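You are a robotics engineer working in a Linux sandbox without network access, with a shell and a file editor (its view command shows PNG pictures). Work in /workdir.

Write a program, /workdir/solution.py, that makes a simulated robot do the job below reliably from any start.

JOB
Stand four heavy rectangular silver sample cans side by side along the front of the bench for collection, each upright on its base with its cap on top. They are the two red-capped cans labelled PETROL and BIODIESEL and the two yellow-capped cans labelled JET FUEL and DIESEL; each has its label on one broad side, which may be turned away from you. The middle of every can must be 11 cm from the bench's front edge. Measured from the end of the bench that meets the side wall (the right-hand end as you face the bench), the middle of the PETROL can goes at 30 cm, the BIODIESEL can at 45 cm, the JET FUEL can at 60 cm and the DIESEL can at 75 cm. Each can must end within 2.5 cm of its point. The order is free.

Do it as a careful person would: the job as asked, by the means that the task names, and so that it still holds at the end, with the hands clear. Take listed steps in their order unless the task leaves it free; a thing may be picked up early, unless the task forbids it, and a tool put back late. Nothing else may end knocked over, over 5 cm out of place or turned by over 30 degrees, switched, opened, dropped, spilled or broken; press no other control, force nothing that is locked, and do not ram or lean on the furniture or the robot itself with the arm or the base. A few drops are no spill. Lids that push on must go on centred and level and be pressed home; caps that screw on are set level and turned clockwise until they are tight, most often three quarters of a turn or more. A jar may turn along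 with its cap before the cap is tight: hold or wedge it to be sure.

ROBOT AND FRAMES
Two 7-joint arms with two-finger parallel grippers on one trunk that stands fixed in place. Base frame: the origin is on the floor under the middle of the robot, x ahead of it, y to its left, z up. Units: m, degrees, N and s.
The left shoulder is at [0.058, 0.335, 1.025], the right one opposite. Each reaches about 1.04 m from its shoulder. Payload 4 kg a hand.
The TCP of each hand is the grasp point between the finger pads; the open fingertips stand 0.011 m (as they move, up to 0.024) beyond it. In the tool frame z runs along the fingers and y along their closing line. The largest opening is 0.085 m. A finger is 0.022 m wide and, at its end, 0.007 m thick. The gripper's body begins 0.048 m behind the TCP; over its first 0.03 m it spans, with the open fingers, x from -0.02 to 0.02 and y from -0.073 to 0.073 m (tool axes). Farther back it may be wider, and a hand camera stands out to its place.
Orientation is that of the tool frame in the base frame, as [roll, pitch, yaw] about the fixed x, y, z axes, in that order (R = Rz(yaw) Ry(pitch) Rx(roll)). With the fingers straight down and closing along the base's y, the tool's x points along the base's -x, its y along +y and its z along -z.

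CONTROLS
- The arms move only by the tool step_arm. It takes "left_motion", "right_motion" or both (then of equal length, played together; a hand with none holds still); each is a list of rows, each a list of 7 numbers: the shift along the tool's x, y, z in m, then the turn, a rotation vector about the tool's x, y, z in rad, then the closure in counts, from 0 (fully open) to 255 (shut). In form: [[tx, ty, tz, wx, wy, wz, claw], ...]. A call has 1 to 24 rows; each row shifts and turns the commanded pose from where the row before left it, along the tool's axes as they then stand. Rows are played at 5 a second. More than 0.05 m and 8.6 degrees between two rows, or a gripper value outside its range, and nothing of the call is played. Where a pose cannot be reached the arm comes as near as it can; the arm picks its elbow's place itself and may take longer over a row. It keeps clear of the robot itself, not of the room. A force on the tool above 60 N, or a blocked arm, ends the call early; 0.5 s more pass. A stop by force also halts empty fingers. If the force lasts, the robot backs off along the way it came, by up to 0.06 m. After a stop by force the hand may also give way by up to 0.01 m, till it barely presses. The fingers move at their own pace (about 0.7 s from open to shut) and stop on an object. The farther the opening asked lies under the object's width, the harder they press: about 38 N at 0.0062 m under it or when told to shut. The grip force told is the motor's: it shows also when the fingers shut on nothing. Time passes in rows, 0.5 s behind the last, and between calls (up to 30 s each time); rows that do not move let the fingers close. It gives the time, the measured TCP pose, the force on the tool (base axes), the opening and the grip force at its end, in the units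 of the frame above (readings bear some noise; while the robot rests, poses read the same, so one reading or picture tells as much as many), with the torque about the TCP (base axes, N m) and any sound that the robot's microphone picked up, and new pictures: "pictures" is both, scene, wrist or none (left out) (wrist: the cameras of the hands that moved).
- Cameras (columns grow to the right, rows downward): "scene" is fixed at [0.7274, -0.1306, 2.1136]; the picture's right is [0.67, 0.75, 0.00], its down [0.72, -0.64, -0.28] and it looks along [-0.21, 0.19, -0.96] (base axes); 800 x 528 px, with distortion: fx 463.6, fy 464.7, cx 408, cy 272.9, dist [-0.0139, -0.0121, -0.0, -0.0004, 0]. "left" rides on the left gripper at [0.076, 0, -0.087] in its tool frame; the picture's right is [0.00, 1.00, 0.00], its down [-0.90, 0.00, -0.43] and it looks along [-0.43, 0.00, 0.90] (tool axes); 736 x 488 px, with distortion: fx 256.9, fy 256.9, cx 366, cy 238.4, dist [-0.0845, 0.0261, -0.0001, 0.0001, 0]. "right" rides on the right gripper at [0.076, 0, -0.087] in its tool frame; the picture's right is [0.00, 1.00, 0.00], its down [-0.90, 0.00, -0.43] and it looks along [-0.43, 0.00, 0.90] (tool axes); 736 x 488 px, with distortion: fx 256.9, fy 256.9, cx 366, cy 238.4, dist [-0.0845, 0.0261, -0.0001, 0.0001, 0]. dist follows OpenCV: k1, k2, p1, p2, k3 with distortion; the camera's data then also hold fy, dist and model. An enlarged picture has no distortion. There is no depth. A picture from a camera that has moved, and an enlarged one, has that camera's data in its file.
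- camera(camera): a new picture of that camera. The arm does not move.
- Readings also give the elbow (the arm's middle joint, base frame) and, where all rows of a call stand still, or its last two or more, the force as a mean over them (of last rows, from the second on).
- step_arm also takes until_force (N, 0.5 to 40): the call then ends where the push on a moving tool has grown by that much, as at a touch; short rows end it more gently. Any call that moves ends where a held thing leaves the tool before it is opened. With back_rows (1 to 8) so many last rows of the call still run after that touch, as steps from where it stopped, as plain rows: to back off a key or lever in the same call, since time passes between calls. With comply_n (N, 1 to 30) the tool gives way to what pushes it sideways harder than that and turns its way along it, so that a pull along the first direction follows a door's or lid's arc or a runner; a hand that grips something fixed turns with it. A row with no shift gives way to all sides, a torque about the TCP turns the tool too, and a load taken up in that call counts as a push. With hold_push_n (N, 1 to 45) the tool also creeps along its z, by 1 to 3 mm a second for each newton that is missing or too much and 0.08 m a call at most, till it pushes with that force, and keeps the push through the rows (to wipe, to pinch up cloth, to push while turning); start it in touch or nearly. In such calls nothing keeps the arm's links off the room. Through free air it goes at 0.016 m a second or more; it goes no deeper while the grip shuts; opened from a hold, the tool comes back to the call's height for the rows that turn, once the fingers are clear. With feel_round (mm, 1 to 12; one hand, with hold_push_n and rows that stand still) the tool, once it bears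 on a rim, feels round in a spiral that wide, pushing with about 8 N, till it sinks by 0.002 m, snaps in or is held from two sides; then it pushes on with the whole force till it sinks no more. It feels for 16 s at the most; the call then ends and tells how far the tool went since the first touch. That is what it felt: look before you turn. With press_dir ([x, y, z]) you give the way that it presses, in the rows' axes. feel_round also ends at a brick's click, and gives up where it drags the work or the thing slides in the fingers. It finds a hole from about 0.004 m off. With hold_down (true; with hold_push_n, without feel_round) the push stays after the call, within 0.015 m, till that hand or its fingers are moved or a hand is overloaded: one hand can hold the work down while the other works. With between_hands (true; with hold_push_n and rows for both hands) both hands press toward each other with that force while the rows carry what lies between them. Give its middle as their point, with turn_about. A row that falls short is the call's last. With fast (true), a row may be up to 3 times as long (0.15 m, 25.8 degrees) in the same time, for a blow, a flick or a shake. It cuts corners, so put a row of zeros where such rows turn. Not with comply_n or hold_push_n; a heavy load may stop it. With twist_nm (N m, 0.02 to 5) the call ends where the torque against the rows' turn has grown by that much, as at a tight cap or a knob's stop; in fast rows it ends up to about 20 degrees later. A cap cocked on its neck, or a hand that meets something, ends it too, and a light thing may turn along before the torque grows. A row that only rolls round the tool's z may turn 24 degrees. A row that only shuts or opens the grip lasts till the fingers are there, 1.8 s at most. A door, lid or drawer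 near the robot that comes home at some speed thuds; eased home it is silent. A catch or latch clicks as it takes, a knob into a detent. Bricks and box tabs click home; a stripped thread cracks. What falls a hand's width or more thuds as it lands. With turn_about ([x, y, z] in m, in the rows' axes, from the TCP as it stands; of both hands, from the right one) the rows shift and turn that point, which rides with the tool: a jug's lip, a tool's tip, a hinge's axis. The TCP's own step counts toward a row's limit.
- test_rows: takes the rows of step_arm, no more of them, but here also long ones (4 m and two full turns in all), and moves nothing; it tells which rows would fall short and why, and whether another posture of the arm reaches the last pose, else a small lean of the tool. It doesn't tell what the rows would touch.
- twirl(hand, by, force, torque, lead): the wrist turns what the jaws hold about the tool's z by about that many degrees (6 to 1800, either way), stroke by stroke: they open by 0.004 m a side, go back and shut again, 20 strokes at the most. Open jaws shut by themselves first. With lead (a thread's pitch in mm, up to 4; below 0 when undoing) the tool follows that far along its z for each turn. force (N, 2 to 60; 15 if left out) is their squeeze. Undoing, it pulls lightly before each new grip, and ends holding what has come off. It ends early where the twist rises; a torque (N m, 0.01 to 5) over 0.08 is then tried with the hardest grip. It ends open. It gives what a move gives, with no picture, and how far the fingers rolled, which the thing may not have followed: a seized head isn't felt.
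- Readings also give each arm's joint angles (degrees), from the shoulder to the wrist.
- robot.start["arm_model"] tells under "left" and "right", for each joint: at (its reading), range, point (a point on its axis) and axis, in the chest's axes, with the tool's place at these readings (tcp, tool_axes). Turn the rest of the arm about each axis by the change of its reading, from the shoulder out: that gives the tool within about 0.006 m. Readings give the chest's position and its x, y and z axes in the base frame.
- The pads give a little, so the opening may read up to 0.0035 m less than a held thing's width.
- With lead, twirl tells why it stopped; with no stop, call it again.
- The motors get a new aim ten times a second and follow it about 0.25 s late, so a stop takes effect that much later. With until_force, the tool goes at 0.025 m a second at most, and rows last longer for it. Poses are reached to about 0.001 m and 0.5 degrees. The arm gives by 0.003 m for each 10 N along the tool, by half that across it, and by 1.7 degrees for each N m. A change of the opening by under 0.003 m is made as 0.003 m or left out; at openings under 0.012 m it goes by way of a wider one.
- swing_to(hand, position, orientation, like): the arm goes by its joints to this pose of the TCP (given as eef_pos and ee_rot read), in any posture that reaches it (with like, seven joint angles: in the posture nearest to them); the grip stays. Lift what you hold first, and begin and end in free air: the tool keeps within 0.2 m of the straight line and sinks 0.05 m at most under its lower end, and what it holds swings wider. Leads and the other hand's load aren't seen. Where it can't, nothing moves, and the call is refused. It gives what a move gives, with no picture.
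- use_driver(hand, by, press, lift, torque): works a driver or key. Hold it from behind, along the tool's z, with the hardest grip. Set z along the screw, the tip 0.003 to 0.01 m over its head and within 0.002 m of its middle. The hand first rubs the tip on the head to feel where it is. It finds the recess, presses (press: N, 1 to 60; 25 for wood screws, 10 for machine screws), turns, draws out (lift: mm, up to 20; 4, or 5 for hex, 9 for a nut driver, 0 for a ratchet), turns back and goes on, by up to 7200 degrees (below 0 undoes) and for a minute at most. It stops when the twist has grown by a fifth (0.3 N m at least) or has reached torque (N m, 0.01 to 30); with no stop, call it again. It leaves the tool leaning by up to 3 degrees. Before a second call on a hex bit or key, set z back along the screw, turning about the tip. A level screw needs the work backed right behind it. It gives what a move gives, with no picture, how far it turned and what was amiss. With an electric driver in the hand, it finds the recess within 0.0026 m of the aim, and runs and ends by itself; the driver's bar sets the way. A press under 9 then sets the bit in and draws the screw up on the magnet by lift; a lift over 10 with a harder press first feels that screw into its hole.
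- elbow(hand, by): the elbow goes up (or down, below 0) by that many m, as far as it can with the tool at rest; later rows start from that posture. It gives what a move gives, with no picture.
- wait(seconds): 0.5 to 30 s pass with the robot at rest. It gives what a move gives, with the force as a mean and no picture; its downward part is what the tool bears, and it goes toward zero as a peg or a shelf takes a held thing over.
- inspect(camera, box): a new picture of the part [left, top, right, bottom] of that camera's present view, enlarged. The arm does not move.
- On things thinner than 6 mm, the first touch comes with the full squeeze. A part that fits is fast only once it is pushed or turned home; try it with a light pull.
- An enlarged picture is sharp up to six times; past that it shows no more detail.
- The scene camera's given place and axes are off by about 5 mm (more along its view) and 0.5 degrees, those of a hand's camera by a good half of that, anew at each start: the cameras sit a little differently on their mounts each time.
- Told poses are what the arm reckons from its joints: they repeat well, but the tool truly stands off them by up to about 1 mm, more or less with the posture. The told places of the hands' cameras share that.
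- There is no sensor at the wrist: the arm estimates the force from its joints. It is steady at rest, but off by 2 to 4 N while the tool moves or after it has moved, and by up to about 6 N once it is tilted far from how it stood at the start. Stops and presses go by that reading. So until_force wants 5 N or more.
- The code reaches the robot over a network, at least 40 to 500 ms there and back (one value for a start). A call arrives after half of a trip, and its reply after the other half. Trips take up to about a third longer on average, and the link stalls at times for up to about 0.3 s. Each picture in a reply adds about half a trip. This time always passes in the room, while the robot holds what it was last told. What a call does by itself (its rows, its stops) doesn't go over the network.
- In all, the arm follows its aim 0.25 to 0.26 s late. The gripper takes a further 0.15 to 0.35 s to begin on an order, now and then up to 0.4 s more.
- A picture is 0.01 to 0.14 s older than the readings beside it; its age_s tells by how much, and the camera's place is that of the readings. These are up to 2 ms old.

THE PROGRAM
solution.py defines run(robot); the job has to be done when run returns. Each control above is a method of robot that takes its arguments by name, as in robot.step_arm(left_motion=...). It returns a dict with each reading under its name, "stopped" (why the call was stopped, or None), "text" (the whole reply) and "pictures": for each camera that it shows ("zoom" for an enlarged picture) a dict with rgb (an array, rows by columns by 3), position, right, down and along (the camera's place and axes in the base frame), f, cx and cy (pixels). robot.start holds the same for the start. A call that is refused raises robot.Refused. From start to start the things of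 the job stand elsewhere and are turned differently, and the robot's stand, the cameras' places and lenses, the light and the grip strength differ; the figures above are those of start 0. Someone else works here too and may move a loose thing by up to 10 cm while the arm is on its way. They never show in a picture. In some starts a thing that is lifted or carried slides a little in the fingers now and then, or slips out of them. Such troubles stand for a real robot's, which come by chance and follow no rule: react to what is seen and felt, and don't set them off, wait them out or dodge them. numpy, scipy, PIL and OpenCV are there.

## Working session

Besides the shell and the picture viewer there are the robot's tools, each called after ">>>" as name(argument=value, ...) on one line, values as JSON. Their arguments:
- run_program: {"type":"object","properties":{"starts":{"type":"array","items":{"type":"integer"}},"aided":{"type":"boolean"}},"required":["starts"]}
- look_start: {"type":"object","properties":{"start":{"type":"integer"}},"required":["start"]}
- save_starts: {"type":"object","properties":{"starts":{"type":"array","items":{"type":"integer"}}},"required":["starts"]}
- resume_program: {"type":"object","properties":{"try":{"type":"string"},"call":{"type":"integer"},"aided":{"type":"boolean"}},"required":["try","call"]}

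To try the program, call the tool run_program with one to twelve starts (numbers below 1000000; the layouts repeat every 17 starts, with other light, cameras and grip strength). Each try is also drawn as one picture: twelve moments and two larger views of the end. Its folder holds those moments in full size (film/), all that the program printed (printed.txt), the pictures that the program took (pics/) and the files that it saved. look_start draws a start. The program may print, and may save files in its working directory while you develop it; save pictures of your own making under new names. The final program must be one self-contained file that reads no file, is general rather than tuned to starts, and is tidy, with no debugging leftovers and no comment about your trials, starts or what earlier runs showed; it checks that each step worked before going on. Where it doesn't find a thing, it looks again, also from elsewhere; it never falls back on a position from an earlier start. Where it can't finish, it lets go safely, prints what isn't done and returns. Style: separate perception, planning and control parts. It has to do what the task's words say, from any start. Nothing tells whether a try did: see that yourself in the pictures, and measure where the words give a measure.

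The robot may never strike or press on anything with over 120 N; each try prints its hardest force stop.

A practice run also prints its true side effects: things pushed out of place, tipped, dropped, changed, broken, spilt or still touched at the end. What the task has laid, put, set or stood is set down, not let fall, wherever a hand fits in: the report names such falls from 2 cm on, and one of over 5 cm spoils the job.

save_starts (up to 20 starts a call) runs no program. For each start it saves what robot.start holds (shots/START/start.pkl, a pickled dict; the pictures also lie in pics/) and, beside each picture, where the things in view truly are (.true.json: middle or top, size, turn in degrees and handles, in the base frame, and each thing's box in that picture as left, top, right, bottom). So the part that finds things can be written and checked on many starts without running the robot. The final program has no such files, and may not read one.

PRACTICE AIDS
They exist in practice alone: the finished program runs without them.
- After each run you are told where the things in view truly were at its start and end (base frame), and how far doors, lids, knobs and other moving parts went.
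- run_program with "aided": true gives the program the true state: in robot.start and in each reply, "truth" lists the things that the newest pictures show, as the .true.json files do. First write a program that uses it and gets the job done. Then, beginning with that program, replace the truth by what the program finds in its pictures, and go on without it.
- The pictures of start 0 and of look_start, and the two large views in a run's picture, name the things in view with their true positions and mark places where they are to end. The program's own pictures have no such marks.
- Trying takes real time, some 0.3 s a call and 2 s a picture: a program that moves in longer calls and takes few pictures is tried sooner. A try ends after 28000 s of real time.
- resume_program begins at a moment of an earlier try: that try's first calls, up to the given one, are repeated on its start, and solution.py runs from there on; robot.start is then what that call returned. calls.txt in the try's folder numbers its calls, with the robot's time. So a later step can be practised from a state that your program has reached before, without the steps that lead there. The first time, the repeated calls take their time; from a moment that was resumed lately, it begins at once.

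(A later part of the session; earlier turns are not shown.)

```bash
cd /workdir/dev; cat build.sh; cat tail.py; cat src/00_head.py src/10_geometry.py src/20_view.py src/21_bench.py src/22_cans.py
```

```text
#!/bin/sh
cd /workdir/dev
if [ "$1" = dev ]; then cat src/*.py tail.py > ../solution.py; else cat src/*.py > ../solution.py; fi
python3 -c "import ast;ast.parse(open('/workdir/solution.py').read())" && wc -l ../solution.py


# ---- development wrapper ----
_run = run
def run(robot):
    import time, traceback, pickle
    np.set_printoptions(precision=4, suppress=True, linewidth=200)
    log = open('log.txt', 'w')
    def L(*a): print(*a, file=log, flush=True)
    class Proxy:
        n = 0
        def __getattr__(s, name):
            v = getattr(robot, name)
            if name in ('start', 'Refused'): return v
            def f(**kw):
                Proxy.n += 1
                if Proxy.n > 500: raise RuntimeError('call budget')
                r = v(**kw)
                sides = [x for x in SIDES if x + '_motion' in kw or kw.get('hand') == x] or ([Proxy.side] if name == 'wait' else [])
                t = ''
                if len(sides) == 1:
                    x = Proxy.side = sides[0]; g = lambda k: r[x + '_' + k]
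                    t = '%s rows%d %s %s F%s w%s/%s q%s' % (x[0], len(kw.get(x + '_motion', [])), g('eef_pos'), g('ee_rot'), g('contact_force'), g('grip_width'), g('grip_force'), np.round(g('joint angles')).astype(int).tolist())
                L(' ', Proxy.n, r.get('clock'), name, t, list(r.get('pictures', {})), (r.get('stopped') or '')[:90], [l for l in r['text'].split('\n') if 'sound' in l.lower() or 'heard' in l.lower()] or '')
                if r.get('truth') and r.get('pictures') and len(sides) == 1:
                    L('      truth', [(np.round(x['centre'], 3).tolist(), round(x['yaw']), x.get('tilt')) for x in r['truth'] if 'can' in x['name']])
                return r
            return f
    def spy(cls, name, show):
        orig = getattr(cls, name)
        def f(s, *a, **k):
            try: r = orig(s, *a, **k)
            except Exception as e: L('!!', name, repr(e)); raise
            L(show(s, r, *a)); return r
        setattr(cls, name, f)
    def W(w): return w and 'bench %s %.2f stray %.1f\n' % (w.bench.corner, np.degrees(w.bench.yaw), w.stray * 1e4) + '\n'.join('    %s %s %s %.0f miss %.3f' % (c.name, c.colour, c.xy, np.degrees(c.yaw), w.miss(c)) for c in w.cans) + '\n    things %s' % [t.xy for t in w.things]
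    def M(m):
        if m is None: return 'no move'
        g = m.grip
        return 'MOVE %s %s %s az%.0f>%.0f t%.0f len%.2f tight%.3f gain%.2f end %s' % (m.can.name, m.arm.side, 'body' if g.width > .05 else 'cap(%d)' % round(np.degrees(wrap(g.azimuth - np.pi / 2, np.pi))), np.degrees(wrap(m.track[0, 2] + g.azimuth)), np.degrees(wrap(m.track[-1, 2] + g.azimuth)), np.degrees(g.tilt), m.length, m.tightest, m.gain, m.track[-1])
    if not getattr(Surveyor, 'spied', 0):
        spy(Surveyor, 'look', lambda s, r, l: 'LOOK %s %s' % (r, W(s.world)))
        spy(Planner, 'next_move', lambda s, r, w: M(r))
        for name in ('look_closely', 'reach_down', 'pick_up', 'carry'):
            spy(Carrier, name, lambda s, r, name=name: '  ok %s %s %.1f' % (name, s.can.xy, np.degrees(s.can.yaw)))
    t0 = time.process_time()
    try: _run(Proxy())
    except Exception: L(traceback.format_exc()); print('CRASH', traceback.format_exc()[-300:])
    L('cpu', time.process_time() - t0)
"""Stand four labelled sample cans in a row along the front of the bench.

Perception finds the bench, the cans, their labels and the other things in the
pictures. Planning picks a can, a hand, a grip and a way that leads round
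everything else just above the bench top. Control plays that way and checks
each step. The job repeats look - plan - move until a last look shows every can
on its point.

Units: m, N and radians, in the robot's base frame.
"""
import collections
import itertools
import math
from dataclasses import dataclass, field, replace

import cv2
import numpy as np
from scipy import ndimage, optimize, sparse
from scipy.sparse import csgraph
from scipy.spatial.transform import Rotation

# The job: each label's cap colour and its distance from the bench's wall end.
ROW = {"PETROL": ("red", 0.30), "BIODIESEL": ("red", 0.45),
       "JET FUEL": ("yellow", 0.60), "DIESEL": ("yellow", 0.75)}
ROW_DEPTH = 0.11
TOLERANCE = 0.025

# Sizes of the bench and of a can. A can's own x runs along its length, towards the cap.
BENCH_Z = 1.0
HALF_LENGTH, HALF_WIDTH = 0.055, 0.035
BODY_TOP, CAP_TOP = BENCH_Z + 0.162, BENCH_Z + 0.186
CAP_OFFSET, CAP_RADIUS, CAP_COLOURED = 0.025, 0.017, 0.0135
SEAL_HALF_WIDTH = 0.005
CAN_WEIGHT = 10.5
LABEL_FOOT, NAME_HEIGHT, LABEL_TOP = BENCH_Z + 0.045, BENCH_Z + 0.097, BENCH_Z + 0.116

# Room that is left for any other thing on the bench.
THING_RADIUS, THING_TOP = 0.048, BENCH_Z + 0.27

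UP = np.array([0.0, 0.0, 1.0])


# ---------------------------------------------------------------------------
# Geometry and what is known of the bench
# ---------------------------------------------------------------------------

def heading(angle):
    """The level unit vector(s) at an angle from the base's x."""
    return np.stack([np.cos(angle), np.sin(angle)], axis=-1)


def wrap(angle, period=2 * math.pi):
    return (angle + period / 2) % period - period / 2


def turned(xy, angle):
    """Level vectors turned about the vertical."""
    xy, c, s = np.asarray(xy), np.cos(angle), np.sin(angle)
    return np.stack([c * xy[..., 0] - s * xy[..., 1], s * xy[..., 0] + c * xy[..., 1]], axis=-1)


def at_height(xy, z):
    xy = np.asarray(xy, float)
    return np.stack(np.broadcast_arrays(xy[..., 0], xy[..., 1], z), axis=-1)


def level_grid(xs, ys):
    return np.stack(np.meshgrid(xs, ys, indexing="ij"), axis=-1)


def circle(xy, radius):
    return xy + radius * heading(np.linspace(0, 2 * math.pi, 16, endpoint=False))


def footprint(margin):
    """Points round a can's base, in its own frame."""
    corners = np.array([[1, 1], [-1, 1], [-1, -1], [1, -1], [1, 1]]) * [HALF_LENGTH + margin, HALF_WIDTH + margin]
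    return np.vstack([np.linspace(a, b, 7, endpoint=False) for a, b in zip(corners, corners[1:])])


def prism(outline, foot, top):
    return at_height(outline, np.linspace(foot, top, 6)[:, None]).reshape(-1, 3)


def gap_of(*excesses):
    """Signed distance to a solid, from how far a point lies beyond each of its bounds."""
    outside = np.sqrt(sum(np.maximum(e, 0) ** 2 for e in excesses))
    return outside + np.minimum(np.maximum.reduce(np.broadcast_arrays(*excesses)), 0)


def gap_at(outlines, z):
    """The distance at a height to upright solids, given by their tops and their level distances."""
    return np.minimum.reduce([gap_of(gap, z - top) for top, gap in outlines.items()])


@dataclass(eq=False)
class Can:
    colour: str
    xy: np.ndarray
    yaw: float
    name: str = None

    def __str__(self):
        return self.name or f"A can with a {self.colour} cap"

    @property
    def cap(self):
        return self.xy + CAP_OFFSET * heading(self.yaw)

    def place(self, local):
        """Level points of the can's own frame, in the base frame."""
        return self.xy + turned(local, self.yaw)

    def outlines(self, xy):
        """The height of each upright part, with the level distance to it."""
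        x, y = np.moveaxis(turned(xy - self.xy, -self.yaw), -1, 0)
        return [(BODY_TOP, gap_of(abs(x) - HALF_LENGTH, abs(y) - HALF_WIDTH)),
                (CAP_TOP, np.hypot(x - CAP_OFFSET, y) - CAP_RADIUS)]

    def hulls(self, margin):
        """Clouds of points whose convex hulls enclose the can."""
        return [prism(self.place(footprint(margin)), BENCH_Z, BODY_TOP + margin),
                prism(circle(self.cap, CAP_RADIUS + margin), BODY_TOP, CAP_TOP + margin)]

    def hides(self, eye, points):
        """Whether the can's body stands between an eye and these points."""
        origin = np.append(turned(eye[:2] - self.xy, -self.yaw), eye[2])
        ray = at_height(turned(points[..., :2] - eye[:2], -self.yaw), points[..., 2] - eye[2]) + 1e-9
        a = (np.array([-HALF_LENGTH, -HALF_WIDTH, BENCH_Z]) - origin) / ray
        b = (np.array([HALF_LENGTH, HALF_WIDTH, BODY_TOP]) - origin) / ray
        enter, leave = np.minimum(a, b).max(-1), np.maximum(a, b).min(-1)
        return (enter < leave) & (enter < 1) & (leave > 0)


@dataclass(eq=False)
class Thing:
    """Anything else that stands on the bench, as an upright cylinder round it."""
    xy: np.ndarray

    def outlines(self, xy):
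        return [(THING_TOP, np.linalg.norm(xy - self.xy, axis=-1) - THING_RADIUS)]

    def hulls(self, margin):
        return [prism(circle(self.xy, THING_RADIUS + margin), BENCH_Z, THING_TOP + margin)]


@dataclass
class Bench:
    """The front corner at the side wall, and the way that leads into the bench from its front edge."""
    corner: np.ndarray
    yaw: float

    def local(self, xy):
        """[distance from the front edge, distance from the wall end]."""
        return turned(xy - self.corner, -self.yaw)

    def place(self, local):
        return self.corner + turned(local, self.yaw)

    def goal(self, name):
        return self.place([ROW_DEPTH, ROW[name][1]])


@dataclass
class World:
    """What a survey has found; stray is the area of colour that it left unexplained."""
    bench: Bench
    cans: list = field(default_factory=list)
    things: list = field(default_factory=list)
    stray: float = 0.0

    def miss(self, can):
        """How far a can stands from its point."""
        return math.inf if can.name is None else float(np.linalg.norm(can.xy - self.bench.goal(can.name)))

    def others(self, can=None):
        return [other for other in self.cans + self.things if other is not can]

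    def outlines(self, xy, can):
        """By height, the level distance to the nearest thing of that height: the wall and all but one can."""
        nearest = {math.inf: self.bench.local(xy)[..., 1]}
        for other in self.others(can):
            for top, gap in other.outlines(xy):
                nearest[top] = np.minimum(nearest.get(top, math.inf), gap)
        return nearest

    def room(self, balls, can):
        """The least gap between balls [x, y, z, radius] and the wall or anything but this can."""
        return float((gap_at(self.outlines(balls[:, :2], can), balls[:, 2]) - balls[:, 3]).min())


# ---------------------------------------------------------------------------
# Perception
# ---------------------------------------------------------------------------

# Outline of the open gripper as its own camera sees it, in tangents of the view angle.
GRIPPER_OUTLINE = np.array([[-1.8, 1.3], [-1.8, 1.0], [-1.0, 0.38], [-0.78, 0.33], [-0.48, 0.08], [-0.28, 0.08],
                            [-0.28, 0.56], [0.28, 0.56], [0.28, 0.08], [0.48, 0.08], [0.78, 0.33],
                            [1.0, 0.38], [1.8, 1.0], [1.8, 1.3]])
# Outline of an open fingertip, in the tool's frame.
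FINGERTIP = np.array([[0.0106, 0.0496, -0.002], [0.0106, 0.0496, 0.0088], [0.0106, 0.0426, 0.0088],
                      [-0.0114, 0.0426, 0.0088], [-0.0114, 0.0426, -0.014]])


class View:
    """One picture, its colours balanced, with the camera that took it."""

    def __init__(self, picture, on_hand, shift=(0.0, 0.0, 0.0)):
        self.on_hand = on_hand
        self.axes = np.array([picture[k] for k in ("right", "down", "along")], float)
        self.eye = np.array(picture["position"], float) + shift @ self.axes
        self.focal = np.array([picture["f"], picture.get("fy", picture["f"])], float)
        self.centre = np.array([picture["cx"], picture["cy"]], float)
        self.dist = np.array(picture.get("dist", np.zeros(5)), float)
        rgb = np.asarray(picture["rgb"], np.float32)
        self.size = np.array(rgb.shape[1::-1])
        pixels = rgb[::4, ::4].reshape(-1, 3)
        lit = pixels[pixels.mean(1) >= np.percentile(pixels.mean(1), 35)] + 1
        self.rgb = rgb / np.median(lit / lit.mean(1, keepdims=True), axis=0)
        self.grey = self.rgb.mean(2)
        self.level = float(np.median(lit.mean(1)))
        self.clear = np.ones(rgb.shape[:2], np.float32)
        if on_hand:
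            outline = np.clip(self.distort(GRIPPER_OUTLINE), -30000, 30000)
            cv2.fillPoly(self.clear, [outline.round().astype(np.int32)], 0.0)

    def distort(self, tangents):
        k1, k2, p1, p2, k3 = self.dist
        x, y = tangents[..., 0], tangents[..., 1]
        r2 = x * x + y * y
        radial = 1 + r2 * (k1 + r2 * (k2 + r2 * k3))
        bent = np.stack([x * radial + 2 * p1 * x * y + p2 * (r2 + 2 * x * x),
                         y * radial + 2 * p2 * x * y + p1 * (r2 + 2 * y * y)], axis=-1)
        return bent * self.focal + self.centre

    def project(self, points):
        """Pixels of base-frame points; far outside the picture for what the lens cannot see."""
        local = (points - self.eye) @ self.axes.T
        tangents = local[..., :2] / np.maximum(local[..., 2:], 1e-4)
        widest = 1.3 * np.linalg.norm((abs(self.centre - self.size / 2) + self.size / 2) / self.focal)
        return np.where(np.linalg.norm(tangents, axis=-1, keepdims=True) < widest, self.distort(tangents), -1e4)

    def sample(self, image, points):
        """The image's values where these points appear."""
        pixels = self.project(points).astype(np.float32)
        maps = pixels.reshape(-1, pixels.shape[-2], 2)
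        values = cv2.remap(image, maps[..., 0], maps[..., 1], cv2.INTER_LINEAR)
        return values.reshape(points.shape[:-1] + image.shape[2:])

    def sees(self, points):
        return self.sample(self.clear, points) > 0.99

    def beside(self, hulls):
        """1 for the pixels that show neither the gripper nor any of these convex hulls."""
        mask = self.clear.copy()
        for hull in hulls:
            pixels = self.project(hull)
            pixels = pixels[pixels[:, 0] > -1e4].round().astype(np.int32)
            if len(pixels) > 2:
                cv2.fillConvexPoly(mask, cv2.convexHull(pixels), 0.0)
        return mask

    def doubt(self, point):
        """The level error to expect in a place that is taken from this picture."""
        offset = point - self.eye
        distance = np.linalg.norm(offset)
        return (0.002 + 0.007 * distance) * distance / max(-offset[2], 0.05)


def colour_map(rgb, colour):
    """How surely each pixel has a cap's colour, from 0 to 1."""
    r, g, b = np.moveaxis(rgb, -1, 0) + 4
    if colour == "red":
        return np.clip(((r - np.maximum(g, b)) / r - 0.08) / 0.32, 0, 1) * np.clip((0.5 - (g - b) / np.maximum(r - b, 1)) / 0.2, 0, 1)
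    return np.clip(((g - b) / r - 0.10) / 0.32, 0, 1) * np.clip(((g - b) / np.maximum(r - b, 1) - 0.4) / 0.2, 0, 1)


def mount_shift(views, position, rotation):
    """How far a hand's camera truly sits from its told place, in its own axes.

    The open fingertips show it. The tool's pose is that of the first view.
    """
    view = views[0]
    shade = np.mean([np.log(v.grey + 10) for v in views], axis=0).astype(np.float32)
    along = np.linspace(0.15, 0.85, 6)[:, None]
    edges, outward = [], []
    for side in (1, -1):
        corners = position + FINGERTIP * [1, side, 1] @ rotation.T
        for a, b in zip(corners, corners[1:]):
            normal = np.cross(b - a, a - view.eye)
            normal *= np.sign(normal @ (a - corners.mean(0))) / np.linalg.norm(normal)
            edges.append(a + along * (b - a))
            outward.append(np.tile(normal, (len(along), 1)))
    edges, outward = np.vstack(edges), np.vstack(outward)
    shift = np.zeros(3)
    for step, count in ((0.001, 11), (0.00025, 5)):
        steps = np.arange(-count, count + 1) * step
        shifts = shift + np.array(list(itertools.product(steps, repeat=3)))
        points, width = edges - (shifts @ view.axes)[:, None], max(step, 0.0006) * outward
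        contrast = view.sample(shade, points + width) - view.sample(shade, points - width)
        shift = shifts[np.clip(contrast, -0.7, 0.7).mean(1).argmax()]
    return shift


SEAM_SHADOW = 0.005


def line_strength(views, offsets, spots, place, response):
    """For each offset, how clearly all pictures show a line through place(offset, spots)."""
    total, weight = np.zeros(len(offsets)), np.full(len(offsets), 1e-9)
    for view in views:
        points = at_height(place(level_grid(offsets, spots)), BENCH_Z)
        seen = ndimage.minimum_filter1d(view.sees(points), 15, axis=0)
        answer = np.clip(response(np.log(view.sample(view.grey, points) + 10)), -0.05, 0.15)
        trust = 1.0 if view.on_hand else 0.3
        total += trust * (answer * seen).sum(1)
        weight += trust * seen.sum(1)
    return total / (weight + 0.5 * len(spots))


def peak_of(offsets, strength):
    """The middle of the highest peak, and its height."""
    top = strength.argmax()
    peaks, _ = ndimage.label(strength >= 0.6 * strength[top])
    return np.average(offsets, weights=(peaks == peaks[top]) * np.maximum(strength, 1e-9)), strength[top]


def find_bench(views):
    """The bench from its front edge, seen from above, and from the dark seam at the side wall."""
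    def step_up(shade):
        return ndimage.gaussian_filter1d(shade, 1.5, axis=0, order=1) * 4

    def seam(shade):
        return ndimage.gaussian_filter1d(shade, 8, axis=0) - ndimage.gaussian_filter1d(shade, 2, axis=0)

    above = [v for v in views if v.eye[0] > 0.48 or not v.on_hand]
    xs, ys = np.arange(0.33, 0.65, 0.001), np.arange(-0.40, 0.60, 0.01)
    edges = [(*peak_of(xs, line_strength(above, xs, ys, lambda grid: turned(grid, yaw), step_up)), yaw)
             for yaw in np.radians(np.arange(-6, 6.1, 0.25))]
    front, front_strength, yaw = max(edges, key=lambda edge: edge[1])
    ends, depths = np.arange(-0.90, -0.36, 0.001), front + np.arange(0.03, 0.35, 0.005)
    near = [v for v in views if v.eye[1] < -0.15 or not v.on_hand]
    end, end_strength = peak_of(ends, line_strength(near, ends, depths, lambda grid: turned(grid[..., ::-1], yaw), seam))
    if front_strength < 0.03 or end_strength < 0.015:
        return None
    return Bench(turned([front, end - SEAM_SHADOW], yaw), yaw)


@dataclass(eq=False)
class Sighting:
    """A cap in one picture. Its seal gives the can's yaw but for half a turn."""
    view: View
    colour: str
    xy: np.ndarray
    yaw: float
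    fit: float

    @property
    def doubt(self):
        return self.view.doubt(at_height(self.xy, CAP_TOP))


def cap_picture(grid, eye, xy, yaw, blur):
    """Where a cap shows its colour, on a grid in the plane of its top."""
    offset, ray = grid - xy, (grid - eye[:2]) * CAP_COLOURED / (eye[2] - CAP_TOP)
    reach = np.maximum((ray * ray).sum(-1), 1e-12)
    nearest = -(offset * ray).sum(-1) / reach
    miss = np.linalg.norm(offset + np.clip(nearest, 0, 1)[..., None] * ray, axis=-1)
    chord = np.sqrt(np.maximum(nearest ** 2 - ((offset * offset).sum(-1) - CAP_RADIUS ** 2) / reach, 0))
    hit = offset + np.clip(nearest - chord, 0, 1)[..., None] * ray
    off_seal = abs(hit @ heading(yaw)) - SEAL_HALF_WIDTH
    return (1 + np.tanh((CAP_RADIUS - miss) / blur)) * (1 + np.tanh(off_seal / blur)) / 4


def fit_cap(view, colour, coloured, guess):
    """Fit the picture of a cap to a coloured patch; None where too little of it is in view."""
    steps = np.arange(-0.042, 0.0421, 0.0015)
    grid = guess + level_grid(steps, steps)
    points = at_height(grid, CAP_TOP)
    seen, observed = view.sees(points), view.sample(coloured, points)
    grid, observed = grid[seen], observed[seen]
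    if observed.sum() < 60:
        return None

    def misfit(pose, blur, every=1):
        model = cap_picture(grid[::every], view.eye, guess + pose[:2] * 0.01, pose[2], blur)
        gain = np.clip(model @ observed[::every] / max(model @ model, 1e-9), 0.6, 1.1)
        return gain * model - observed[::every]

    starts = [np.array([0.0, 0.0, yaw]) for yaw in np.arange(0, math.pi, math.pi / 8)]
    start = min(starts, key=lambda pose: (misfit(pose, 0.003, 2) ** 2).sum())
    rough = optimize.least_squares(misfit, start, args=(0.003, 2), max_nfev=12, ftol=1e-3).x
    blur = max(0.001, 1.1 * np.linalg.norm(at_height(guess, CAP_TOP) - view.eye) / view.focal[0])
    pose = optimize.least_squares(misfit, rough, args=(blur,), max_nfev=12, ftol=1e-3).x
    xy = guess + pose[:2] * 0.01
    if view.sees(at_height(circle(xy, CAP_RADIUS), CAP_TOP)).mean() < 0.8:
        return None
    model = cap_picture(grid, view.eye, xy, pose[2], blur)
    near = np.linalg.norm(grid - xy, axis=-1) < CAP_RADIUS + 0.010
    if model[near].std() < 1e-3 or observed[near].std() < 1e-3:
        return None
    return Sighting(view, colour, xy, pose[2], float(np.corrcoef(model[near], observed[near])[0, 1]))


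def find_caps(view):
    """All red and yellow caps in a picture that look as they would on upright cans."""
    step = 0.003
    grid = level_grid(np.arange(0.35, 1.15, step), np.arange(-0.75, 0.85, step))
    points = at_height(grid, CAP_TOP)
    found = []
    for colour in ("red", "yellow"):
        coloured = colour_map(view.rgb, colour) * view.clear
        share = cv2.GaussianBlur(view.sample(coloured, points), (0, 0), 0.6 * CAP_RADIUS / step)
        peaks = np.argwhere((share > 0.25) & (share == ndimage.maximum_filter(share, 9)))
        for i, j in sorted(peaks, key=lambda peak: -share[tuple(peak)])[:12]:
            lean = (grid[i, j] - view.eye[:2]) * CAP_COLOURED / (view.eye[2] - CAP_TOP)
            cap = fit_cap(view, colour, coloured, grid[i, j] + lean / 2)
            if cap and cap.fit > 0.85 and all(np.linalg.norm(cap.xy - other.xy) > 0.02 for other in found):
                found.append(cap)
    return [cap for cap in found if cap.doubt < 0.016]


def outline_score(view, can):
    """How well the outline of a can's top follows edges in the picture."""
    across = np.arange(-0.008, 0.0081, 0.001)
    shade = np.log(view.grey + 10)
    score = 0.0
    for normal, half, along in (((1, 0), HALF_LENGTH, (-0.027, 0.027)), ((-1, 0), HALF_LENGTH, (-0.027, 0.027)),
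                                ((0, 1), HALF_WIDTH, (-0.048, -0.012)), ((0, -1), HALF_WIDTH, (-0.048, -0.012))):
        normal = np.array(normal, float)
        local = (half - 0.002 + across)[:, None, None] * normal + np.linspace(*along, 14)[:, None] * abs(normal[::-1])
        points = at_height(can.place(local), BODY_TOP - 0.002)
        if view.sees(points).all():
            profile = view.sample(shade, points)
            score += min(abs(np.median(profile[3:] - profile[:-3], axis=1)).max(), 0.2)
    return score


def can_from(sightings):
    """The can under a cap that one or more pictures show."""
    weights = np.array([s.doubt for s in sightings]) ** -2
    cap = np.average([s.xy for s in sightings], axis=0, weights=weights)
    yaw = np.angle(weights @ np.exp(2j * np.array([s.yaw for s in sightings]))) / 2

    def support(yaw):
        return sum(outline_score(s.view, Can(s.colour, s.xy - CAP_OFFSET * heading(yaw), yaw)) for s in sightings)

    yaw = max((yaw, yaw + math.pi), key=support)
    return Can(sightings[0].colour, cap - CAP_OFFSET * heading(yaw), wrap(yaw))


def group_caps(sightings):
    """Sightings of the same cap, best first."""
    groups = []
    for cap in sorted(sightings, key=lambda s: s.doubt):
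        for group in groups:
            first = group[0]
            if first.colour == cap.colour and np.linalg.norm(first.xy - cap.xy) < 0.008 + 0.9 * cap.doubt:
                group.append(cap)
                break
        else:
            groups.append([cap])
    return groups
```

```bash
cd /workdir/dev; cat src/23_things.py src/24_labels.py src/25_world.py
```

```text
STRAY_AREA = 0.001


def tint_of(view):
    """Each pixel's saturation, and its brightness as a share of the picture's usual one."""
    rgb = cv2.GaussianBlur(view.rgb, (0, 0), 1.0)
    high, low = rgb.max(2), rgb.min(2)
    return (high - low) / (high + 0.12 * view.level), high / view.level


def widened(mask, pixels):
    return cv2.dilate(mask.astype(np.uint8), np.ones((pixels, pixels), np.uint8)) > 0


def thing_votes(view):
    """1 where a picture shows coloured or dark glass or plastic, -1 where it shows plain background."""
    saturation, brightness = tint_of(view)
    marked = ((saturation > 0.16) | (brightness < 0.33)) & widened(saturation > 0.28, 61)
    marked = ~widened(~widened(marked, 7), 7)
    return (marked * 1.0 - ~widened(marked, 5)).astype(np.float32)


def find_things(views, cans):
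    """The other things on the bench: where the pictures agree that there is something coloured."""
    grid = level_grid(np.arange(0.42, 1.08, 0.007), np.arange(-0.65, 0.85, 0.007))
    points = at_height(grid, np.arange(BENCH_Z + 0.008, THING_TOP, 0.015)[:, None, None])
    pictures = [thing_votes(view) for view in views]
    things, alive = [], True
    for _ in range(8):
        hulls = [hull for known in cans + things for hull in known.hulls(0.01)]
        votes = np.array([view.sample(picture * view.beside(hulls), points) for view, picture in zip(views, pictures)])
        support = (votes > 0.5).sum(0) - 1
        alive = alive & (support > 3 * (votes < -0.5).sum(0))
        shadow = (alive * support).max(0).astype(np.float32)
        mass = cv2.GaussianBlur(shadow, (0, 0), 3.5)
        if mass.max() < 0.2:
            break
        centre = grid[np.unravel_index(mass.argmax(), mass.shape)]
        near = np.linalg.norm(grid - centre, axis=-1) < 1.2 * THING_RADIUS
        things.append(Thing(np.average(grid[near], axis=0, weights=shadow[near] ** 0.5)))
    return things


def stray_colour(view, world):
    """The area of bench in front of which a picture shows strong colour that belongs to nothing known."""
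    step = 0.004
    grid = level_grid(np.arange(0.01, 0.60, step), np.arange(0.02, 1.30, step))
    hulls = [hull for known in world.others() for hull in known.hulls(0.015)]
    stray = (tint_of(view)[0] > 0.35) * view.beside(hulls)
    return float(view.sample(stray, at_height(world.bench.place(grid), BENCH_Z)).sum()) * step ** 2


def on_label(can, across, heights):
    """A grid of points on the can's label, in rows from the top, as one who faces it reads it."""
    local = np.stack([across, np.full(len(across), -HALF_WIDTH)], axis=-1)
    return at_height(can.place(local)[None], np.asarray(heights)[:, None])


def legibility(view, can, world):
    """Pixels for each millimetre of the can's name in this view, the lesser way; 0 if it is hidden."""
    points = on_label(can, np.linspace(-0.032, 0.032, 9), NAME_HEIGHT + np.array([0.005, -0.005]))
    facing = (view.eye[:2] - can.xy) @ heading(can.yaw - math.pi / 2) > HALF_WIDTH
    things = view.beside([hull for thing in world.things for hull in thing.hulls(0.0)])
    hidden = any(other.hides(view.eye, points).any() for other in world.cans if other is not can)
    in_front = any(np.linalg.norm(thing.xy - view.eye[:2]) < np.linalg.norm(can.xy - view.eye[:2]) for thing in world.things)
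    if not facing or hidden or view.sample(things if in_front else view.clear, points).min() < 0.99:
        return 0.0
    pixels = view.project(points)
    slopes = np.array([(pixels[0, 5] - pixels[0, 3]) / 16, (pixels[0, 4] - pixels[1, 4]) / 10])
    return float(np.linalg.svd(slopes, compute_uv=False)[-1])


def label_box(view, can):
    """The part of the view to enlarge for the can's label."""
    pixels = view.project(on_label(can, np.linspace(-0.055, 0.055, 5), [LABEL_TOP + 0.015, LABEL_FOOT + 0.01])).reshape(-1, 2)
    low, high = np.clip([pixels.min(0), pixels.max(0)], 0, view.size)
    size = view.size * min(max(1 / 6, *((high - low) / view.size)), 1.0)
    corner = np.clip((low + high - size) / 2, 0, view.size - size)
    return [int(edge) for edge in (*corner, *(corner + size))]


def word_picture(word):
    """The word in plain bold capitals, cropped to its ink."""
    sheet = np.zeros((120, 800), np.uint8)
    cv2.putText(sheet, word, (20, 90), cv2.FONT_HERSHEY_SIMPLEX, 3.0, 255, 12, cv2.LINE_AA)
    left, top, width, height = cv2.boundingRect(sheet)
    return sheet[top:top + height, left:left + width].astype(np.float32) / 255


def word_match(grey, word, pixel):
    """How well a word fits anywhere in a flat picture of a label, from -1 to 1."""
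    paper = cv2.morphologyEx(grey, cv2.MORPH_CLOSE, np.ones((round(0.004 / pixel),) * 2, np.uint8))
    ink = cv2.GaussianBlur(1 - (grey + 1) / (paper + 1), (0, 0), 0.0005 / pixel)
    letters, middle, best = word_picture(word), (ink.shape[1] / 2, ink.shape[0] / 2), -1.0
    level = [cv2.warpAffine(ink, cv2.getRotationMatrix2D(middle, degrees, 1), ink.shape[::-1]) for degrees in (-3, 0, 3)]
    for width, height in itertools.product(np.arange(0.052, 0.0601, 0.001), np.arange(0.007, 0.0111, 0.001)):
        model = cv2.resize(letters, (round(width / pixel), round(height / pixel)), interpolation=cv2.INTER_AREA)
        model = cv2.GaussianBlur(np.pad(model, round(0.0015 / pixel)), (0, 0), 0.0005 / pixel)
        best = max(best, *(cv2.matchTemplate(picture, model, cv2.TM_CCOEFF_NORMED).max() for picture in level))
    return float(best)


def read_name(view, can):
    """The name on the can's label in an enlarged view; None unless one name fits well and far the best."""
    pixel = 0.0004
    points = on_label(can, np.arange(-0.055, 0.055, pixel), NAME_HEIGHT - np.arange(-0.03, 0.03, pixel))
    grey = view.sample(view.grey, points)
    (second, _), (best, name) = sorted((word_match(grey, name, pixel), name) for name in ROW)[-2:]
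    return name if best > 0.68 and best > second + 0.08 and ROW[name][0] == can.colour else None


def scene_offset(view, cans):
    """The level shift that brings the caps in the scene camera's picture onto the known ones."""
    offsets = [can.cap - cap.xy for cap in find_caps(view) for can in cans
               if can.colour == cap.colour and np.linalg.norm(can.cap - cap.xy) < 0.04]
    return at_height(np.median(offsets, axis=0), 0.0) if len(offsets) > 1 else np.zeros(3)


def find_cans(hand_views, scene):
    """The cans, the best seen first, and the scene camera's error of place, which is taken out of its view."""
    groups = group_caps([cap for view in hand_views for cap in find_caps(view)])
    cans = [can_from(group) for group in sorted(groups, key=len, reverse=True)]
    offset = scene_offset(scene, cans)
    scene.eye = scene.eye + offset
    return cans + [can_from([cap]) for cap in find_caps(scene) if not is_known(cap, cans)], offset


def is_known(cap, cans):
    return any(can.colour == cap.colour and np.linalg.norm(can.cap - cap.xy) < 0.008 + cap.doubt for can in cans)


def two_of_each(cans):
    return [can for colour in ("red", "yellow") for can in [can for can in cans if can.colour == colour][:2]]


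def pass_names_on(before, cans):
    """A can that stands where a named one stood is that can."""
    for old in before:
        same = [can for can in cans if can.colour == old.colour and np.linalg.norm(can.xy - old.xy) < 0.03]
        if len(same) == 1:
            same[0].name = old.name
    name_the_rest(cans)


def name_the_rest(cans):
    """Of two cans of a colour, the second has the name that the first has not."""
    for can, other in itertools.permutations(cans, 2):
        if can.colour == other.colour and can.name is None and other.name is not None:
            can.name = next(name for name, (colour, _) in ROW.items() if colour == can.colour and name != other.name)


def has_changed(views, world):
    """Whether the pictures show a cap or another coloured thing where none is known to be."""
    return any(stray_colour(view, world) > world.stray + STRAY_AREA
               or not all(is_known(cap, world.cans) for cap in find_caps(view)) for view in views)
```

```bash
cd /workdir/dev; cat src/30_arm.py src/31_grips.py src/32_plan.py
```

```text
# ---------------------------------------------------------------------------
# Planning
# ---------------------------------------------------------------------------

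SIDES = ("left", "right")

# The open hand up to the wrist, as balls [x, y, z, radius] in the tool's frame.
HAND = np.array([[x, side * y, z, radius] for side in (1, -1) for x, y, z, radius in (
    (0.007, 0.046, 0.007, 0.004), (-0.007, 0.046, 0.007, 0.004), (0.005, 0.050, -0.012, 0.007),
    (-0.005, 0.050, -0.012, 0.007), (0, 0.048, -0.030, 0.016), (0, 0.053, -0.048, 0.022),
    (0, 0.053, -0.070, 0.022), (0, 0.020, -0.068, 0.022))]
    + [[0, 0, z, 0.046] for z in (-0.10, -0.135, -0.17, -0.215, -0.26)]
    + [[0, 0, -0.31, 0.055], [0.08, 0, -0.10, 0.035], [0.055, 0, -0.17, 0.04]])
LINK_RADIUS = 0.055


@dataclass
class Pose:
    position: np.ndarray
    rotation: np.ndarray

    @property
    def azimuth(self):
        return math.atan2(self.rotation[0, 1], -self.rotation[1, 1])

    def shifted(self, offset):
        return Pose(self.position + offset, self.rotation)

    def step_to(self, other):
        """The shift and the turn that lead to another pose, in this one's axes."""
        return (self.rotation.T @ (other.position - self.position),
                Rotation.from_matrix(self.rotation.T @ other.rotation).as_rotvec())

    def hand_balls(self):
        return np.column_stack([self.position + HAND[:, :3] @ self.rotation.T, HAND[:, 3]])

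    def near(self, other, distance, degrees):
        shift, turn = self.step_to(other)
        return np.linalg.norm(shift) < distance and np.linalg.norm(turn) < math.radians(degrees)


def hand_axes(azimuth, tilt):
    """The tool's axes with the fingers leaning from straight down towards an azimuth, the camera on top."""
    level = np.append(heading(azimuth), 0.0)
    x, z = math.cos(tilt) * level + math.sin(tilt) * UP, math.sin(tilt) * level - math.cos(tilt) * UP
    return np.column_stack([x, np.cross(z, x), z])


def hand_pose(x, y, z, azimuth_degrees, tilt_degrees):
    return Pose(np.array([x, y, z]), hand_axes(math.radians(azimuth_degrees), math.radians(tilt_degrees)))


def in_steps(poses, length, degrees):
    """Short steps along the straight lines from the first pose through the others."""
    steps = []
    for a, b in zip(poses, poses[1:]):
        shift, turn = a.step_to(b)
        count = max(1, math.ceil(max(np.linalg.norm(shift) / length, np.linalg.norm(turn) / math.radians(degrees))))
        steps += [Pose(a.position + a.rotation @ shift * share, a.rotation @ Rotation.from_rotvec(turn * share).as_matrix())
                  for share in np.arange(1, count + 1) / count]
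    return steps


# Where the hands wait, and where they look from. All of it lies well above the things on the bench.
HOME = {"left": hand_pose(0.40, 0.33, 1.37, 0, 45), "right": hand_pose(0.40, -0.33, 1.37, 0, 45)}
HOME_JOINTS = [0, -15, 0, 65, 0, 85, 0]
LOOKOUTS = [{"left": hand_pose(0.52, 0.27, 1.34, 0, 28), "right": hand_pose(0.52, -0.27, 1.34, 0, 28)},
            {"left": hand_pose(0.47, 0.52, 1.39, -10, 52), "right": hand_pose(0.47, 0.02, 1.39, 15, 52)},
            {"left": hand_pose(0.47, 0.12, 1.39, -15, 52), "right": hand_pose(0.47, -0.32, 1.39, 0, 52)}]
SPARE_LOOKOUTS = [{"left": hand_pose(0.64, 0.48, 1.35, 5, 48), "right": hand_pose(0.60, -0.05, 1.36, 15, 46)},
                  {"left": hand_pose(0.63, 0.14, 1.36, -15, 48), "right": hand_pose(0.66, -0.32, 1.35, 0, 48)},
                  {"left": hand_pose(0.42, 0.16, 1.38, -15, 32), "right": hand_pose(0.42, -0.18, 1.38, 15, 32)}]
FREE_HEIGHT = THING_TOP + 0.06


def ramp(value, easy, limit):
    """A cost that grows from 0 at an easy value to 1 at a limit, and is infinite beyond that."""
    share = np.maximum((value - easy) / (limit - easy), 0)
    return np.where(share > 1, np.inf, share ** 2)


class ArmModel:
    """One arm's joints, to foresee how it will follow a way."""

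    def __init__(self, start, side):
        model = start["arm_model"][side]
        chest, origin = np.array(start["chest axes"]), np.array(start["chest position"])
        self.side = side
        self.zero, self.limits = np.radians(model["at"]), np.radians(model["range"]).T
        self.points = np.array(model["point"]) @ chest + origin
        self.axes = np.array(model["axis"]) @ chest
        self.axes /= np.linalg.norm(self.axes, axis=1, keepdims=True)
        self.tool = Pose(np.array(model["tcp"]) @ chest + origin, (np.array(model["tool_axes"]) @ chest).T)
        self.shoulder = self.points[1]
        self.lengths = np.linalg.norm(np.diff([*self.points[1::2], self.tool.position], axis=0), axis=1)
        self.home = self.solve(np.radians(HOME_JOINTS), HOME[side], rounds=50)

    def chain(self, joints):
        """The tool's pose, and a point and the direction of each joint's axis."""
        rotation, shift, points, axes = np.eye(3), np.zeros(3), [], []
        turns = Rotation.from_rotvec(self.axes * (joints - self.zero)[:, None]).as_matrix()
        for point, axis, turn in zip(self.points, self.axes, turns):
            points.append(rotation @ point + shift)
            axes.append(rotation @ axis)
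            shift, rotation = shift + rotation @ (point - turn @ point), rotation @ turn
        return Pose(rotation @ self.tool.position + shift, rotation @ self.tool.rotation), np.array(points), np.array(axes)

    def solve(self, joints, pose, rounds=8):
        """The nearest joint angles that reach a pose, or None."""
        for _ in range(rounds):
            tool, points, axes = self.chain(joints)
            shift, turn = tool.step_to(pose)
            error = np.concatenate([tool.rotation @ shift, 0.3 * tool.rotation @ turn])
            if np.linalg.norm(error) < 0.0005:
                return joints
            jacobian = np.vstack([np.cross(axes, tool.position - points).T, 0.3 * axes.T])
            change = jacobian.T @ np.linalg.solve(jacobian @ jacobian.T + 1e-4 * np.eye(6), error)
            joints = np.clip(joints + change, *self.limits)
        return None

    def postures(self, poses):
        """The joint angles on the way from home through these poses; None if the arm would fall short or whirl."""
        postures = [self.home]
        for pose in in_steps([HOME[self.side], *poses], 0.02, 4):
            joints = self.solve(postures[-1], pose)
            if joints is None or abs(joints - postures[-1]).max() > math.radians(15):
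                return None
            postures.append(joints)
        return postures

    def balls(self, joints):
        """The hand, and the links of the arm, as balls in the base frame."""
        tool, points, _ = self.chain(joints)
        links = np.vstack([np.linspace(points[1], points[3], 7), np.linspace(points[3], points[5], 6)])
        return tool.hand_balls(), np.column_stack([links, np.full(len(links), LINK_RADIUS)])

    def strain(self, tcp, fingers):
        """How awkward it is to hold the TCP at these places, the fingers pointing one way and the elbow up."""
        upper, fore, hand = self.lengths
        offset = tcp - hand * fingers - self.shoulder
        reach, level = np.linalg.norm(offset, axis=-1), np.linalg.norm(offset[..., :2], axis=-1) + 1e-9
        pitch = np.arctan2(offset[..., 2], level) - np.arccos(np.clip(
            (fore ** 2 + reach ** 2 - upper ** 2) / (2 * fore * reach), -1, 1))
        bend = np.degrees(np.arccos(np.clip(
            np.cos(pitch) * (offset[..., :2] @ fingers[:2]) / level + np.sin(pitch) * fingers[2], -1, 1)))
        return (ramp(reach, upper + fore - 0.05, upper + fore - 0.012) + ramp(reach, 0.44, 0.33)
                + ramp(bend, 98, 114) + ramp(bend, 38, 12))


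# How high a can is carried over the bench, and how high the hand hovers over its grip.
LIFT, HOVER = 0.014, 0.075


@dataclass(eq=False)
class Grip:
    """A way to hold a can: the TCP and the lean of the fingers in the can's frame, and what lies between the pads."""
    tcp: np.ndarray
    azimuth: float
    tilt: float
    width: float
    cost: float

    def pose(self, xy, yaw, lift=0.0):
        return Pose(at_height(xy + turned(self.tcp[:2], yaw), self.tcp[2] + lift), hand_axes(yaw + self.azimuth, self.tilt))

    def stand(self, pose):
        """The place and yaw of a can that is held with the hand at this pose."""
        yaw = pose.azimuth - self.azimuth
        return pose.position[:2] - turned(self.tcp[:2], yaw), yaw

    def hover(self, pose):
        """The pose from which the open hand comes down to this one, or to which it goes back."""
        way_down = hand_axes(pose.azimuth, min(self.tilt, math.radians(40)))[:, 2]
        return pose.shifted(way_down * (self.tcp[2] + HOVER - pose.position[2]) / way_down[2])

    def above(self, pose, shoulder):
        """A pose in free air, between a hovering hand and the shoulder."""
        back, rise = (shoulder - pose.position)[:2], max(FREE_HEIGHT - pose.position[2], 0.0)
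        position = pose.position + rise * at_height(0.8 * back / np.linalg.norm(back), 1.0)
        return Pose(position, hand_axes(pose.azimuth, max(self.tilt, math.radians(42))))


def body_grip(towards_cap, tilt):
    """The pads on the broad sides over the can's middle, as deep as its top and its cap let the palm come."""
    sin, cos, way = math.sin(tilt), math.cos(tilt), 1 if towards_cap else -1
    ahead = -0.008 * sin if towards_cap else -0.012
    cap_edge = way * CAP_OFFSET - CAP_RADIUS - ahead
    height = max(BODY_TOP - 0.036 * cos + 0.020 * sin, CAP_TOP - (0.044 + cap_edge * sin) / cos)
    return Grip(np.array([way * ahead, 0.0, height]), math.acos(way), tilt, 2 * HALF_WIDTH, 0.1 * tilt)


def cap_grip(azimuth, skew, tilt):
    """The pads on the cap, just clear of the can's top. Closing along the can's length, they bear its lopsided weight."""
    tip, overlap = 0.022, 0.013
    centre = np.array([CAP_OFFSET, 0.0, BODY_TOP + 0.0015 + overlap * math.cos(tilt) + 0.011 * math.sin(tilt)])
    tcp = centre - (tip - overlap) * hand_axes(azimuth + skew, tilt)[:, 2]
    return Grip(tcp, azimuth + skew, tilt, 2 * CAP_RADIUS, 0.25 + skew ** 2)


GRIPS = ([body_grip(towards_cap, tilt) for towards_cap in (True, False) for tilt in np.radians([20, 30, 40, 50])]
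         + [cap_grip(*np.radians(angles)) for angles in
            itertools.product((90, -90), (0, 15, -15, 30, -30), (35, 45, 55, 65))])


CELL, TURN_STEP = 0.01, math.radians(10)
NEAR_ENOUGH = 0.014


def risk(gap):
    """How much a way counts for more than its length, at this gap to other things."""
    return np.exp((0.025 - gap) / 0.006)


def work_left(world, can, xy, yaw, tried):
    """How much there is still to do on account of a can, if it stands here; a move counts as 1."""
    depth = world.bench.local(xy)[..., 0]
    waiting = 1.0 + 2 * np.maximum(depth - 0.28, 0) + 10 * np.maximum(0.09 - depth, 0)
    for place, angle in tried:
        waiting = waiting + 0.5 * np.exp(-((xy - place) ** 2).sum(-1) / 0.04 ** 2 - (wrap(yaw - angle) / 0.5) ** 2)
    settled = [other.name for other in world.cans if other is can or world.miss(other) < NEAR_ENOUGH]
    in_the_way = sum(np.clip((0.08 - Can(can.colour, xy, yaw).outlines(world.bench.goal(name))[0][1]) / 0.035, 0, 1)
                     for name in ROW if name not in settled)
    if can.name is None:
        label_turned_away = abs(wrap(yaw - world.bench.yaw + math.pi / 2))
        return waiting + 0.3 * in_the_way + 0.6 * label_turned_away
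    miss = np.linalg.norm(xy - world.bench.goal(can.name), axis=-1)
    askew = 0.1 * math.sin(2 * (yaw - world.bench.yaw)) ** 2
    return np.where(miss < 0.011, 12 * np.maximum(miss - 0.007, 0) + askew, waiting + miss) + 0.6 * in_the_way


def standing_strain(arm, grip, xy, yaw):
    """How awkward it is to take or leave a can here."""
    held = grip.pose(np.zeros(2), yaw)
    return sum(arm.strain(at_height(xy, 0.0) + pose.position, pose.rotation[:, 2]) for pose in (held, grip.hover(held)))


def grip_cost(world, can, arm, grip):
    """What speaks against taking the can in this grip; infinite if it cannot be done."""
    held = grip.pose(can.xy, can.yaw)
    gap = world.room(held.hand_balls(), can)
    if gap < 0.003:
        return math.inf
    return grip.cost + 0.02 * float(risk(gap)) + 0.1 * float(standing_strain(arm, grip, can.xy, can.yaw))


class Ways:
    """The cheapest ways along which one hand can carry a can just above the bench, to all places and yaws."""

    def __init__(self, world, can, arm, grip):
        self.world, self.can, self.arm, self.grip = world, can, arm, grip
        low, high = ((world.bench.place(corner) - can.xy) / CELL for corner in ([0.05, 0.06], [0.50, 1.25]))
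        counts = [np.arange(-11, 12)] + [np.arange(min(int(a), 0), max(int(b), 0) + 1) for a, b in zip(low, high)]
        self.start = tuple(-count[0] for count in counts)
        self.yaws = can.yaw + TURN_STEP * counts[0]
        self.xs, self.ys = can.xy[0] + CELL * counts[1], can.xy[1] + CELL * counts[2]
        self.grid = level_grid(self.xs, self.ys)
        self.gaps = self.measure_gaps()
        self.costs, self.before = self.search()

    def measure_gaps(self):
        """The gap that the can and the hand leave to everything else, for each yaw and place."""
        fine, border = 0.0025, 0.34
        origin = self.grid[0, 0] - border
        axes = [np.arange(first, last + border + fine, fine) for first, last in zip(origin, self.grid[-1, -1])]
        outlines = self.world.outlines(level_grid(*axes).astype(np.float32), self.can)
        body = np.column_stack([at_height(footprint(0.0), BENCH_Z), np.zeros(len(footprint(0.0)))])
        balls = np.vstack([body, self.grip.pose(np.zeros(2), 0.0).hand_balls()])
        gaps, stride = np.full((len(self.yaws), *self.grid.shape[:2]), np.inf), round(CELL / fine)
        for height in np.unique(balls[:, 2].round(3)):
            layer = gap_at(outlines, height)
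            for ball in balls[balls[:, 2].round(3) == height]:
                for gap, (i, j) in zip(gaps, ((border + turned(ball[:2], self.yaws)) / fine).round().astype(int)):
                    np.minimum(gap, layer[i::stride, j::stride][:gap.shape[0], :gap.shape[1]] - ball[3], out=gap)
        return gaps

    def search(self):
        poses = [self.grip.pose(np.zeros(2), yaw, LIFT) for yaw in self.yaws]
        strain = np.array([self.arm.strain(at_height(self.grid, 0.0) + pose.position, pose.rotation[:, 2]) for pose in poses])
        strain[self.start] = min(strain[self.start], 1.0)
        over_edge = 40 * np.maximum(0.09 - self.world.bench.local(self.grid)[..., 0], 0)
        weight = 1 + risk(self.gaps) + 3 * strain + over_edge
        weight[self.gaps < min(0.005, self.gaps[self.start] - 0.003)] = np.inf
        index, padded = np.argwhere(np.isfinite(weight)), np.pad(weight, 2, constant_values=np.inf)
        edges = []
        for step in ((1, 0, 0), (0, 1, 0), (0, 0, 1), (0, 1, 1), (0, 1, -1), (0, 2, 1), (0, 2, -1), (0, 1, 2), (0, 1, -2)):
            length = CELL * np.linalg.norm(step) * (weight[tuple(index.T)] + padded[tuple((index + step).T + 2)]) / 2
            free = np.isfinite(length)
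            edges.append([length[free], *(np.ravel_multi_index(ends.T, weight.shape) for ends in (index[free], index[free] + step))])
        lengths, sources, targets = map(np.concatenate, zip(*edges))
        graph = sparse.csr_matrix((lengths, (sources, targets)), shape=(weight.size, weight.size))
        costs, before = csgraph.dijkstra(graph, directed=False, return_predecessors=True,
                                         indices=np.ravel_multi_index(self.start, weight.shape))
        return costs.reshape(weight.shape), before

    def best_move(self, tried):
        """The move that leaves the least to do, for what it costs."""
        total = 0.25 * self.costs + 0.01 * risk(self.gaps) + np.array([
            work_left(self.world, self.can, self.grid, yaw, tried) + 0.1 * standing_strain(self.arm, self.grip, self.grid, yaw)
            for yaw in self.yaws])
        total[self.start] = np.inf
        nodes = [int(total.argmin())]
        if not np.isfinite(total.flat[nodes[0]]):
            return None
        while self.before[nodes[-1]] >= 0:
            nodes.append(self.before[nodes[-1]])
        k, i, j = np.unravel_index(nodes[::-1], total.shape)
        track = np.column_stack([self.xs[i], self.ys[j], self.yaws[k]])
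        if self.can.name and np.linalg.norm(track[-1, :2] - self.world.bench.goal(self.can.name)) < 0.0072:
            track[-1, :2] = self.world.bench.goal(self.can.name)
        track[1:-1] = ndimage.gaussian_filter1d(track, 1.0, axis=0, mode="nearest")[1:-1]
        gain = float(work_left(self.world, self.can, self.can.xy, self.can.yaw, []) - total.flat[nodes[0]])
        return Move(self.can, self.arm, self.grip, track, float(self.gaps[k, i, j].min()), gain)


@dataclass
class Move:
    """One can, taken by one hand along a track of [x, y, yaw]."""
    can: Can
    arm: ArmModel
    grip: Grip
    track: np.ndarray
    tightest: float
    gain: float

    @property
    def length(self):
        return float(np.linalg.norm(np.diff(self.track[:, :2], axis=0), axis=1).sum())

    def finishes(self, world):
        return world.miss(replace(self.can, xy=self.track[-1, :2])) < 0.011

    def way_to(self, xy, yaw):
        """From free air down to the grip on the can, if it stands here."""
        held = self.grip.pose(xy, yaw)
        return [self.grip.above(self.grip.hover(held), self.arm.shoulder), self.grip.hover(held), held]

    def way_in(self):
        return self.way_to(self.can.xy, self.can.yaw)

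    def is_safe(self, world, other_arm):
        """Whether the whole arm can follow the move, clear of the things, the wall and the other arm."""
        along = [self.grip.pose(stand[:2], stand[2], LIFT) for stand in self.track]
        way_out = self.way_to(self.track[-1, :2], self.track[-1, 2])[::-1]
        postures = self.arm.postures([*self.way_in(), *along, *way_out, HOME[self.arm.side]])
        if postures is None:
            return False
        hand, links = (np.vstack(part) for part in zip(*map(self.arm.balls, postures)))
        own, other = np.vstack([hand, links]), np.vstack(other_arm.balls(other_arm.home))
        between = np.linalg.norm(own[:, None, :3] - other[:, :3], axis=-1) - own[:, 3:] - other[:, 3]
        return (world.room(hand, self.can) > min(0.012, self.tightest - 0.004)
                and world.room(links, None) > 0.03 and between.min() > 0.035)


class Planner:
    """Chooses the next move, and remembers what has been tried."""

    def __init__(self, models):
        self.models = models
        self.tried = []
        self.failures = collections.Counter()

    def failed(self, move):
        self.failures[move.can.name, move.arm.side, move.grip] += 1

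    def moves_of(self, world, can):
        """Safe moves of one can, from the most promising grips on, until one brings it to its point."""
        options = []
        for arm, grip in itertools.product(self.models.values(), GRIPS):
            cost = grip_cost(world, can, arm, grip) + 0.1 * self.failures[can.name, arm.side, grip] ** 2
            if np.isfinite(cost):
                target = world.bench.goal(can.name) if can.name else can.xy
                at_end = min(0.1 * standing_strain(arm, grip, target, can.yaw + turn) + 0.03 * abs(turn)
                             for turn in np.radians(np.arange(-90, 91, 15)))
                options.append((cost + min(at_end, 1.0), cost, arm, grip))
        tried = [(can.xy, can.yaw)] + [(xy, yaw) for colour, xy, yaw in self.tried if colour == can.colour]
        moves = []
        for _, cost, arm, grip in sorted(options, key=lambda option: option[0])[:14]:
            move = Ways(world, can, arm, grip).best_move(tried)
            if move and move.is_safe(world, next(other for other in self.models.values() if other is not arm)):
                moves.append(replace(move, gain=move.gain - cost))
                if len(moves) >= (2 if move.finishes(world) else 4):
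                    break
        return moves

    def next_move(self, world):
        """Short and roomy moves to a can's point come first; failing those, one that makes room or shows a label."""
        moves = [move for can in world.cans if world.miss(can) >= NEAR_ENOUGH for move in self.moves_of(world, can)]
        direct = [move for move in moves if move.finishes(world)]
        best = (max(direct, key=lambda move: move.gain - 1.5 * move.length + 4 * min(move.tightest, 0.04)) if direct
                else max(moves, key=lambda move: move.gain, default=None))
        if best:
            self.tried.append((best.can.colour, best.can.xy, best.can.yaw))
        return best
```

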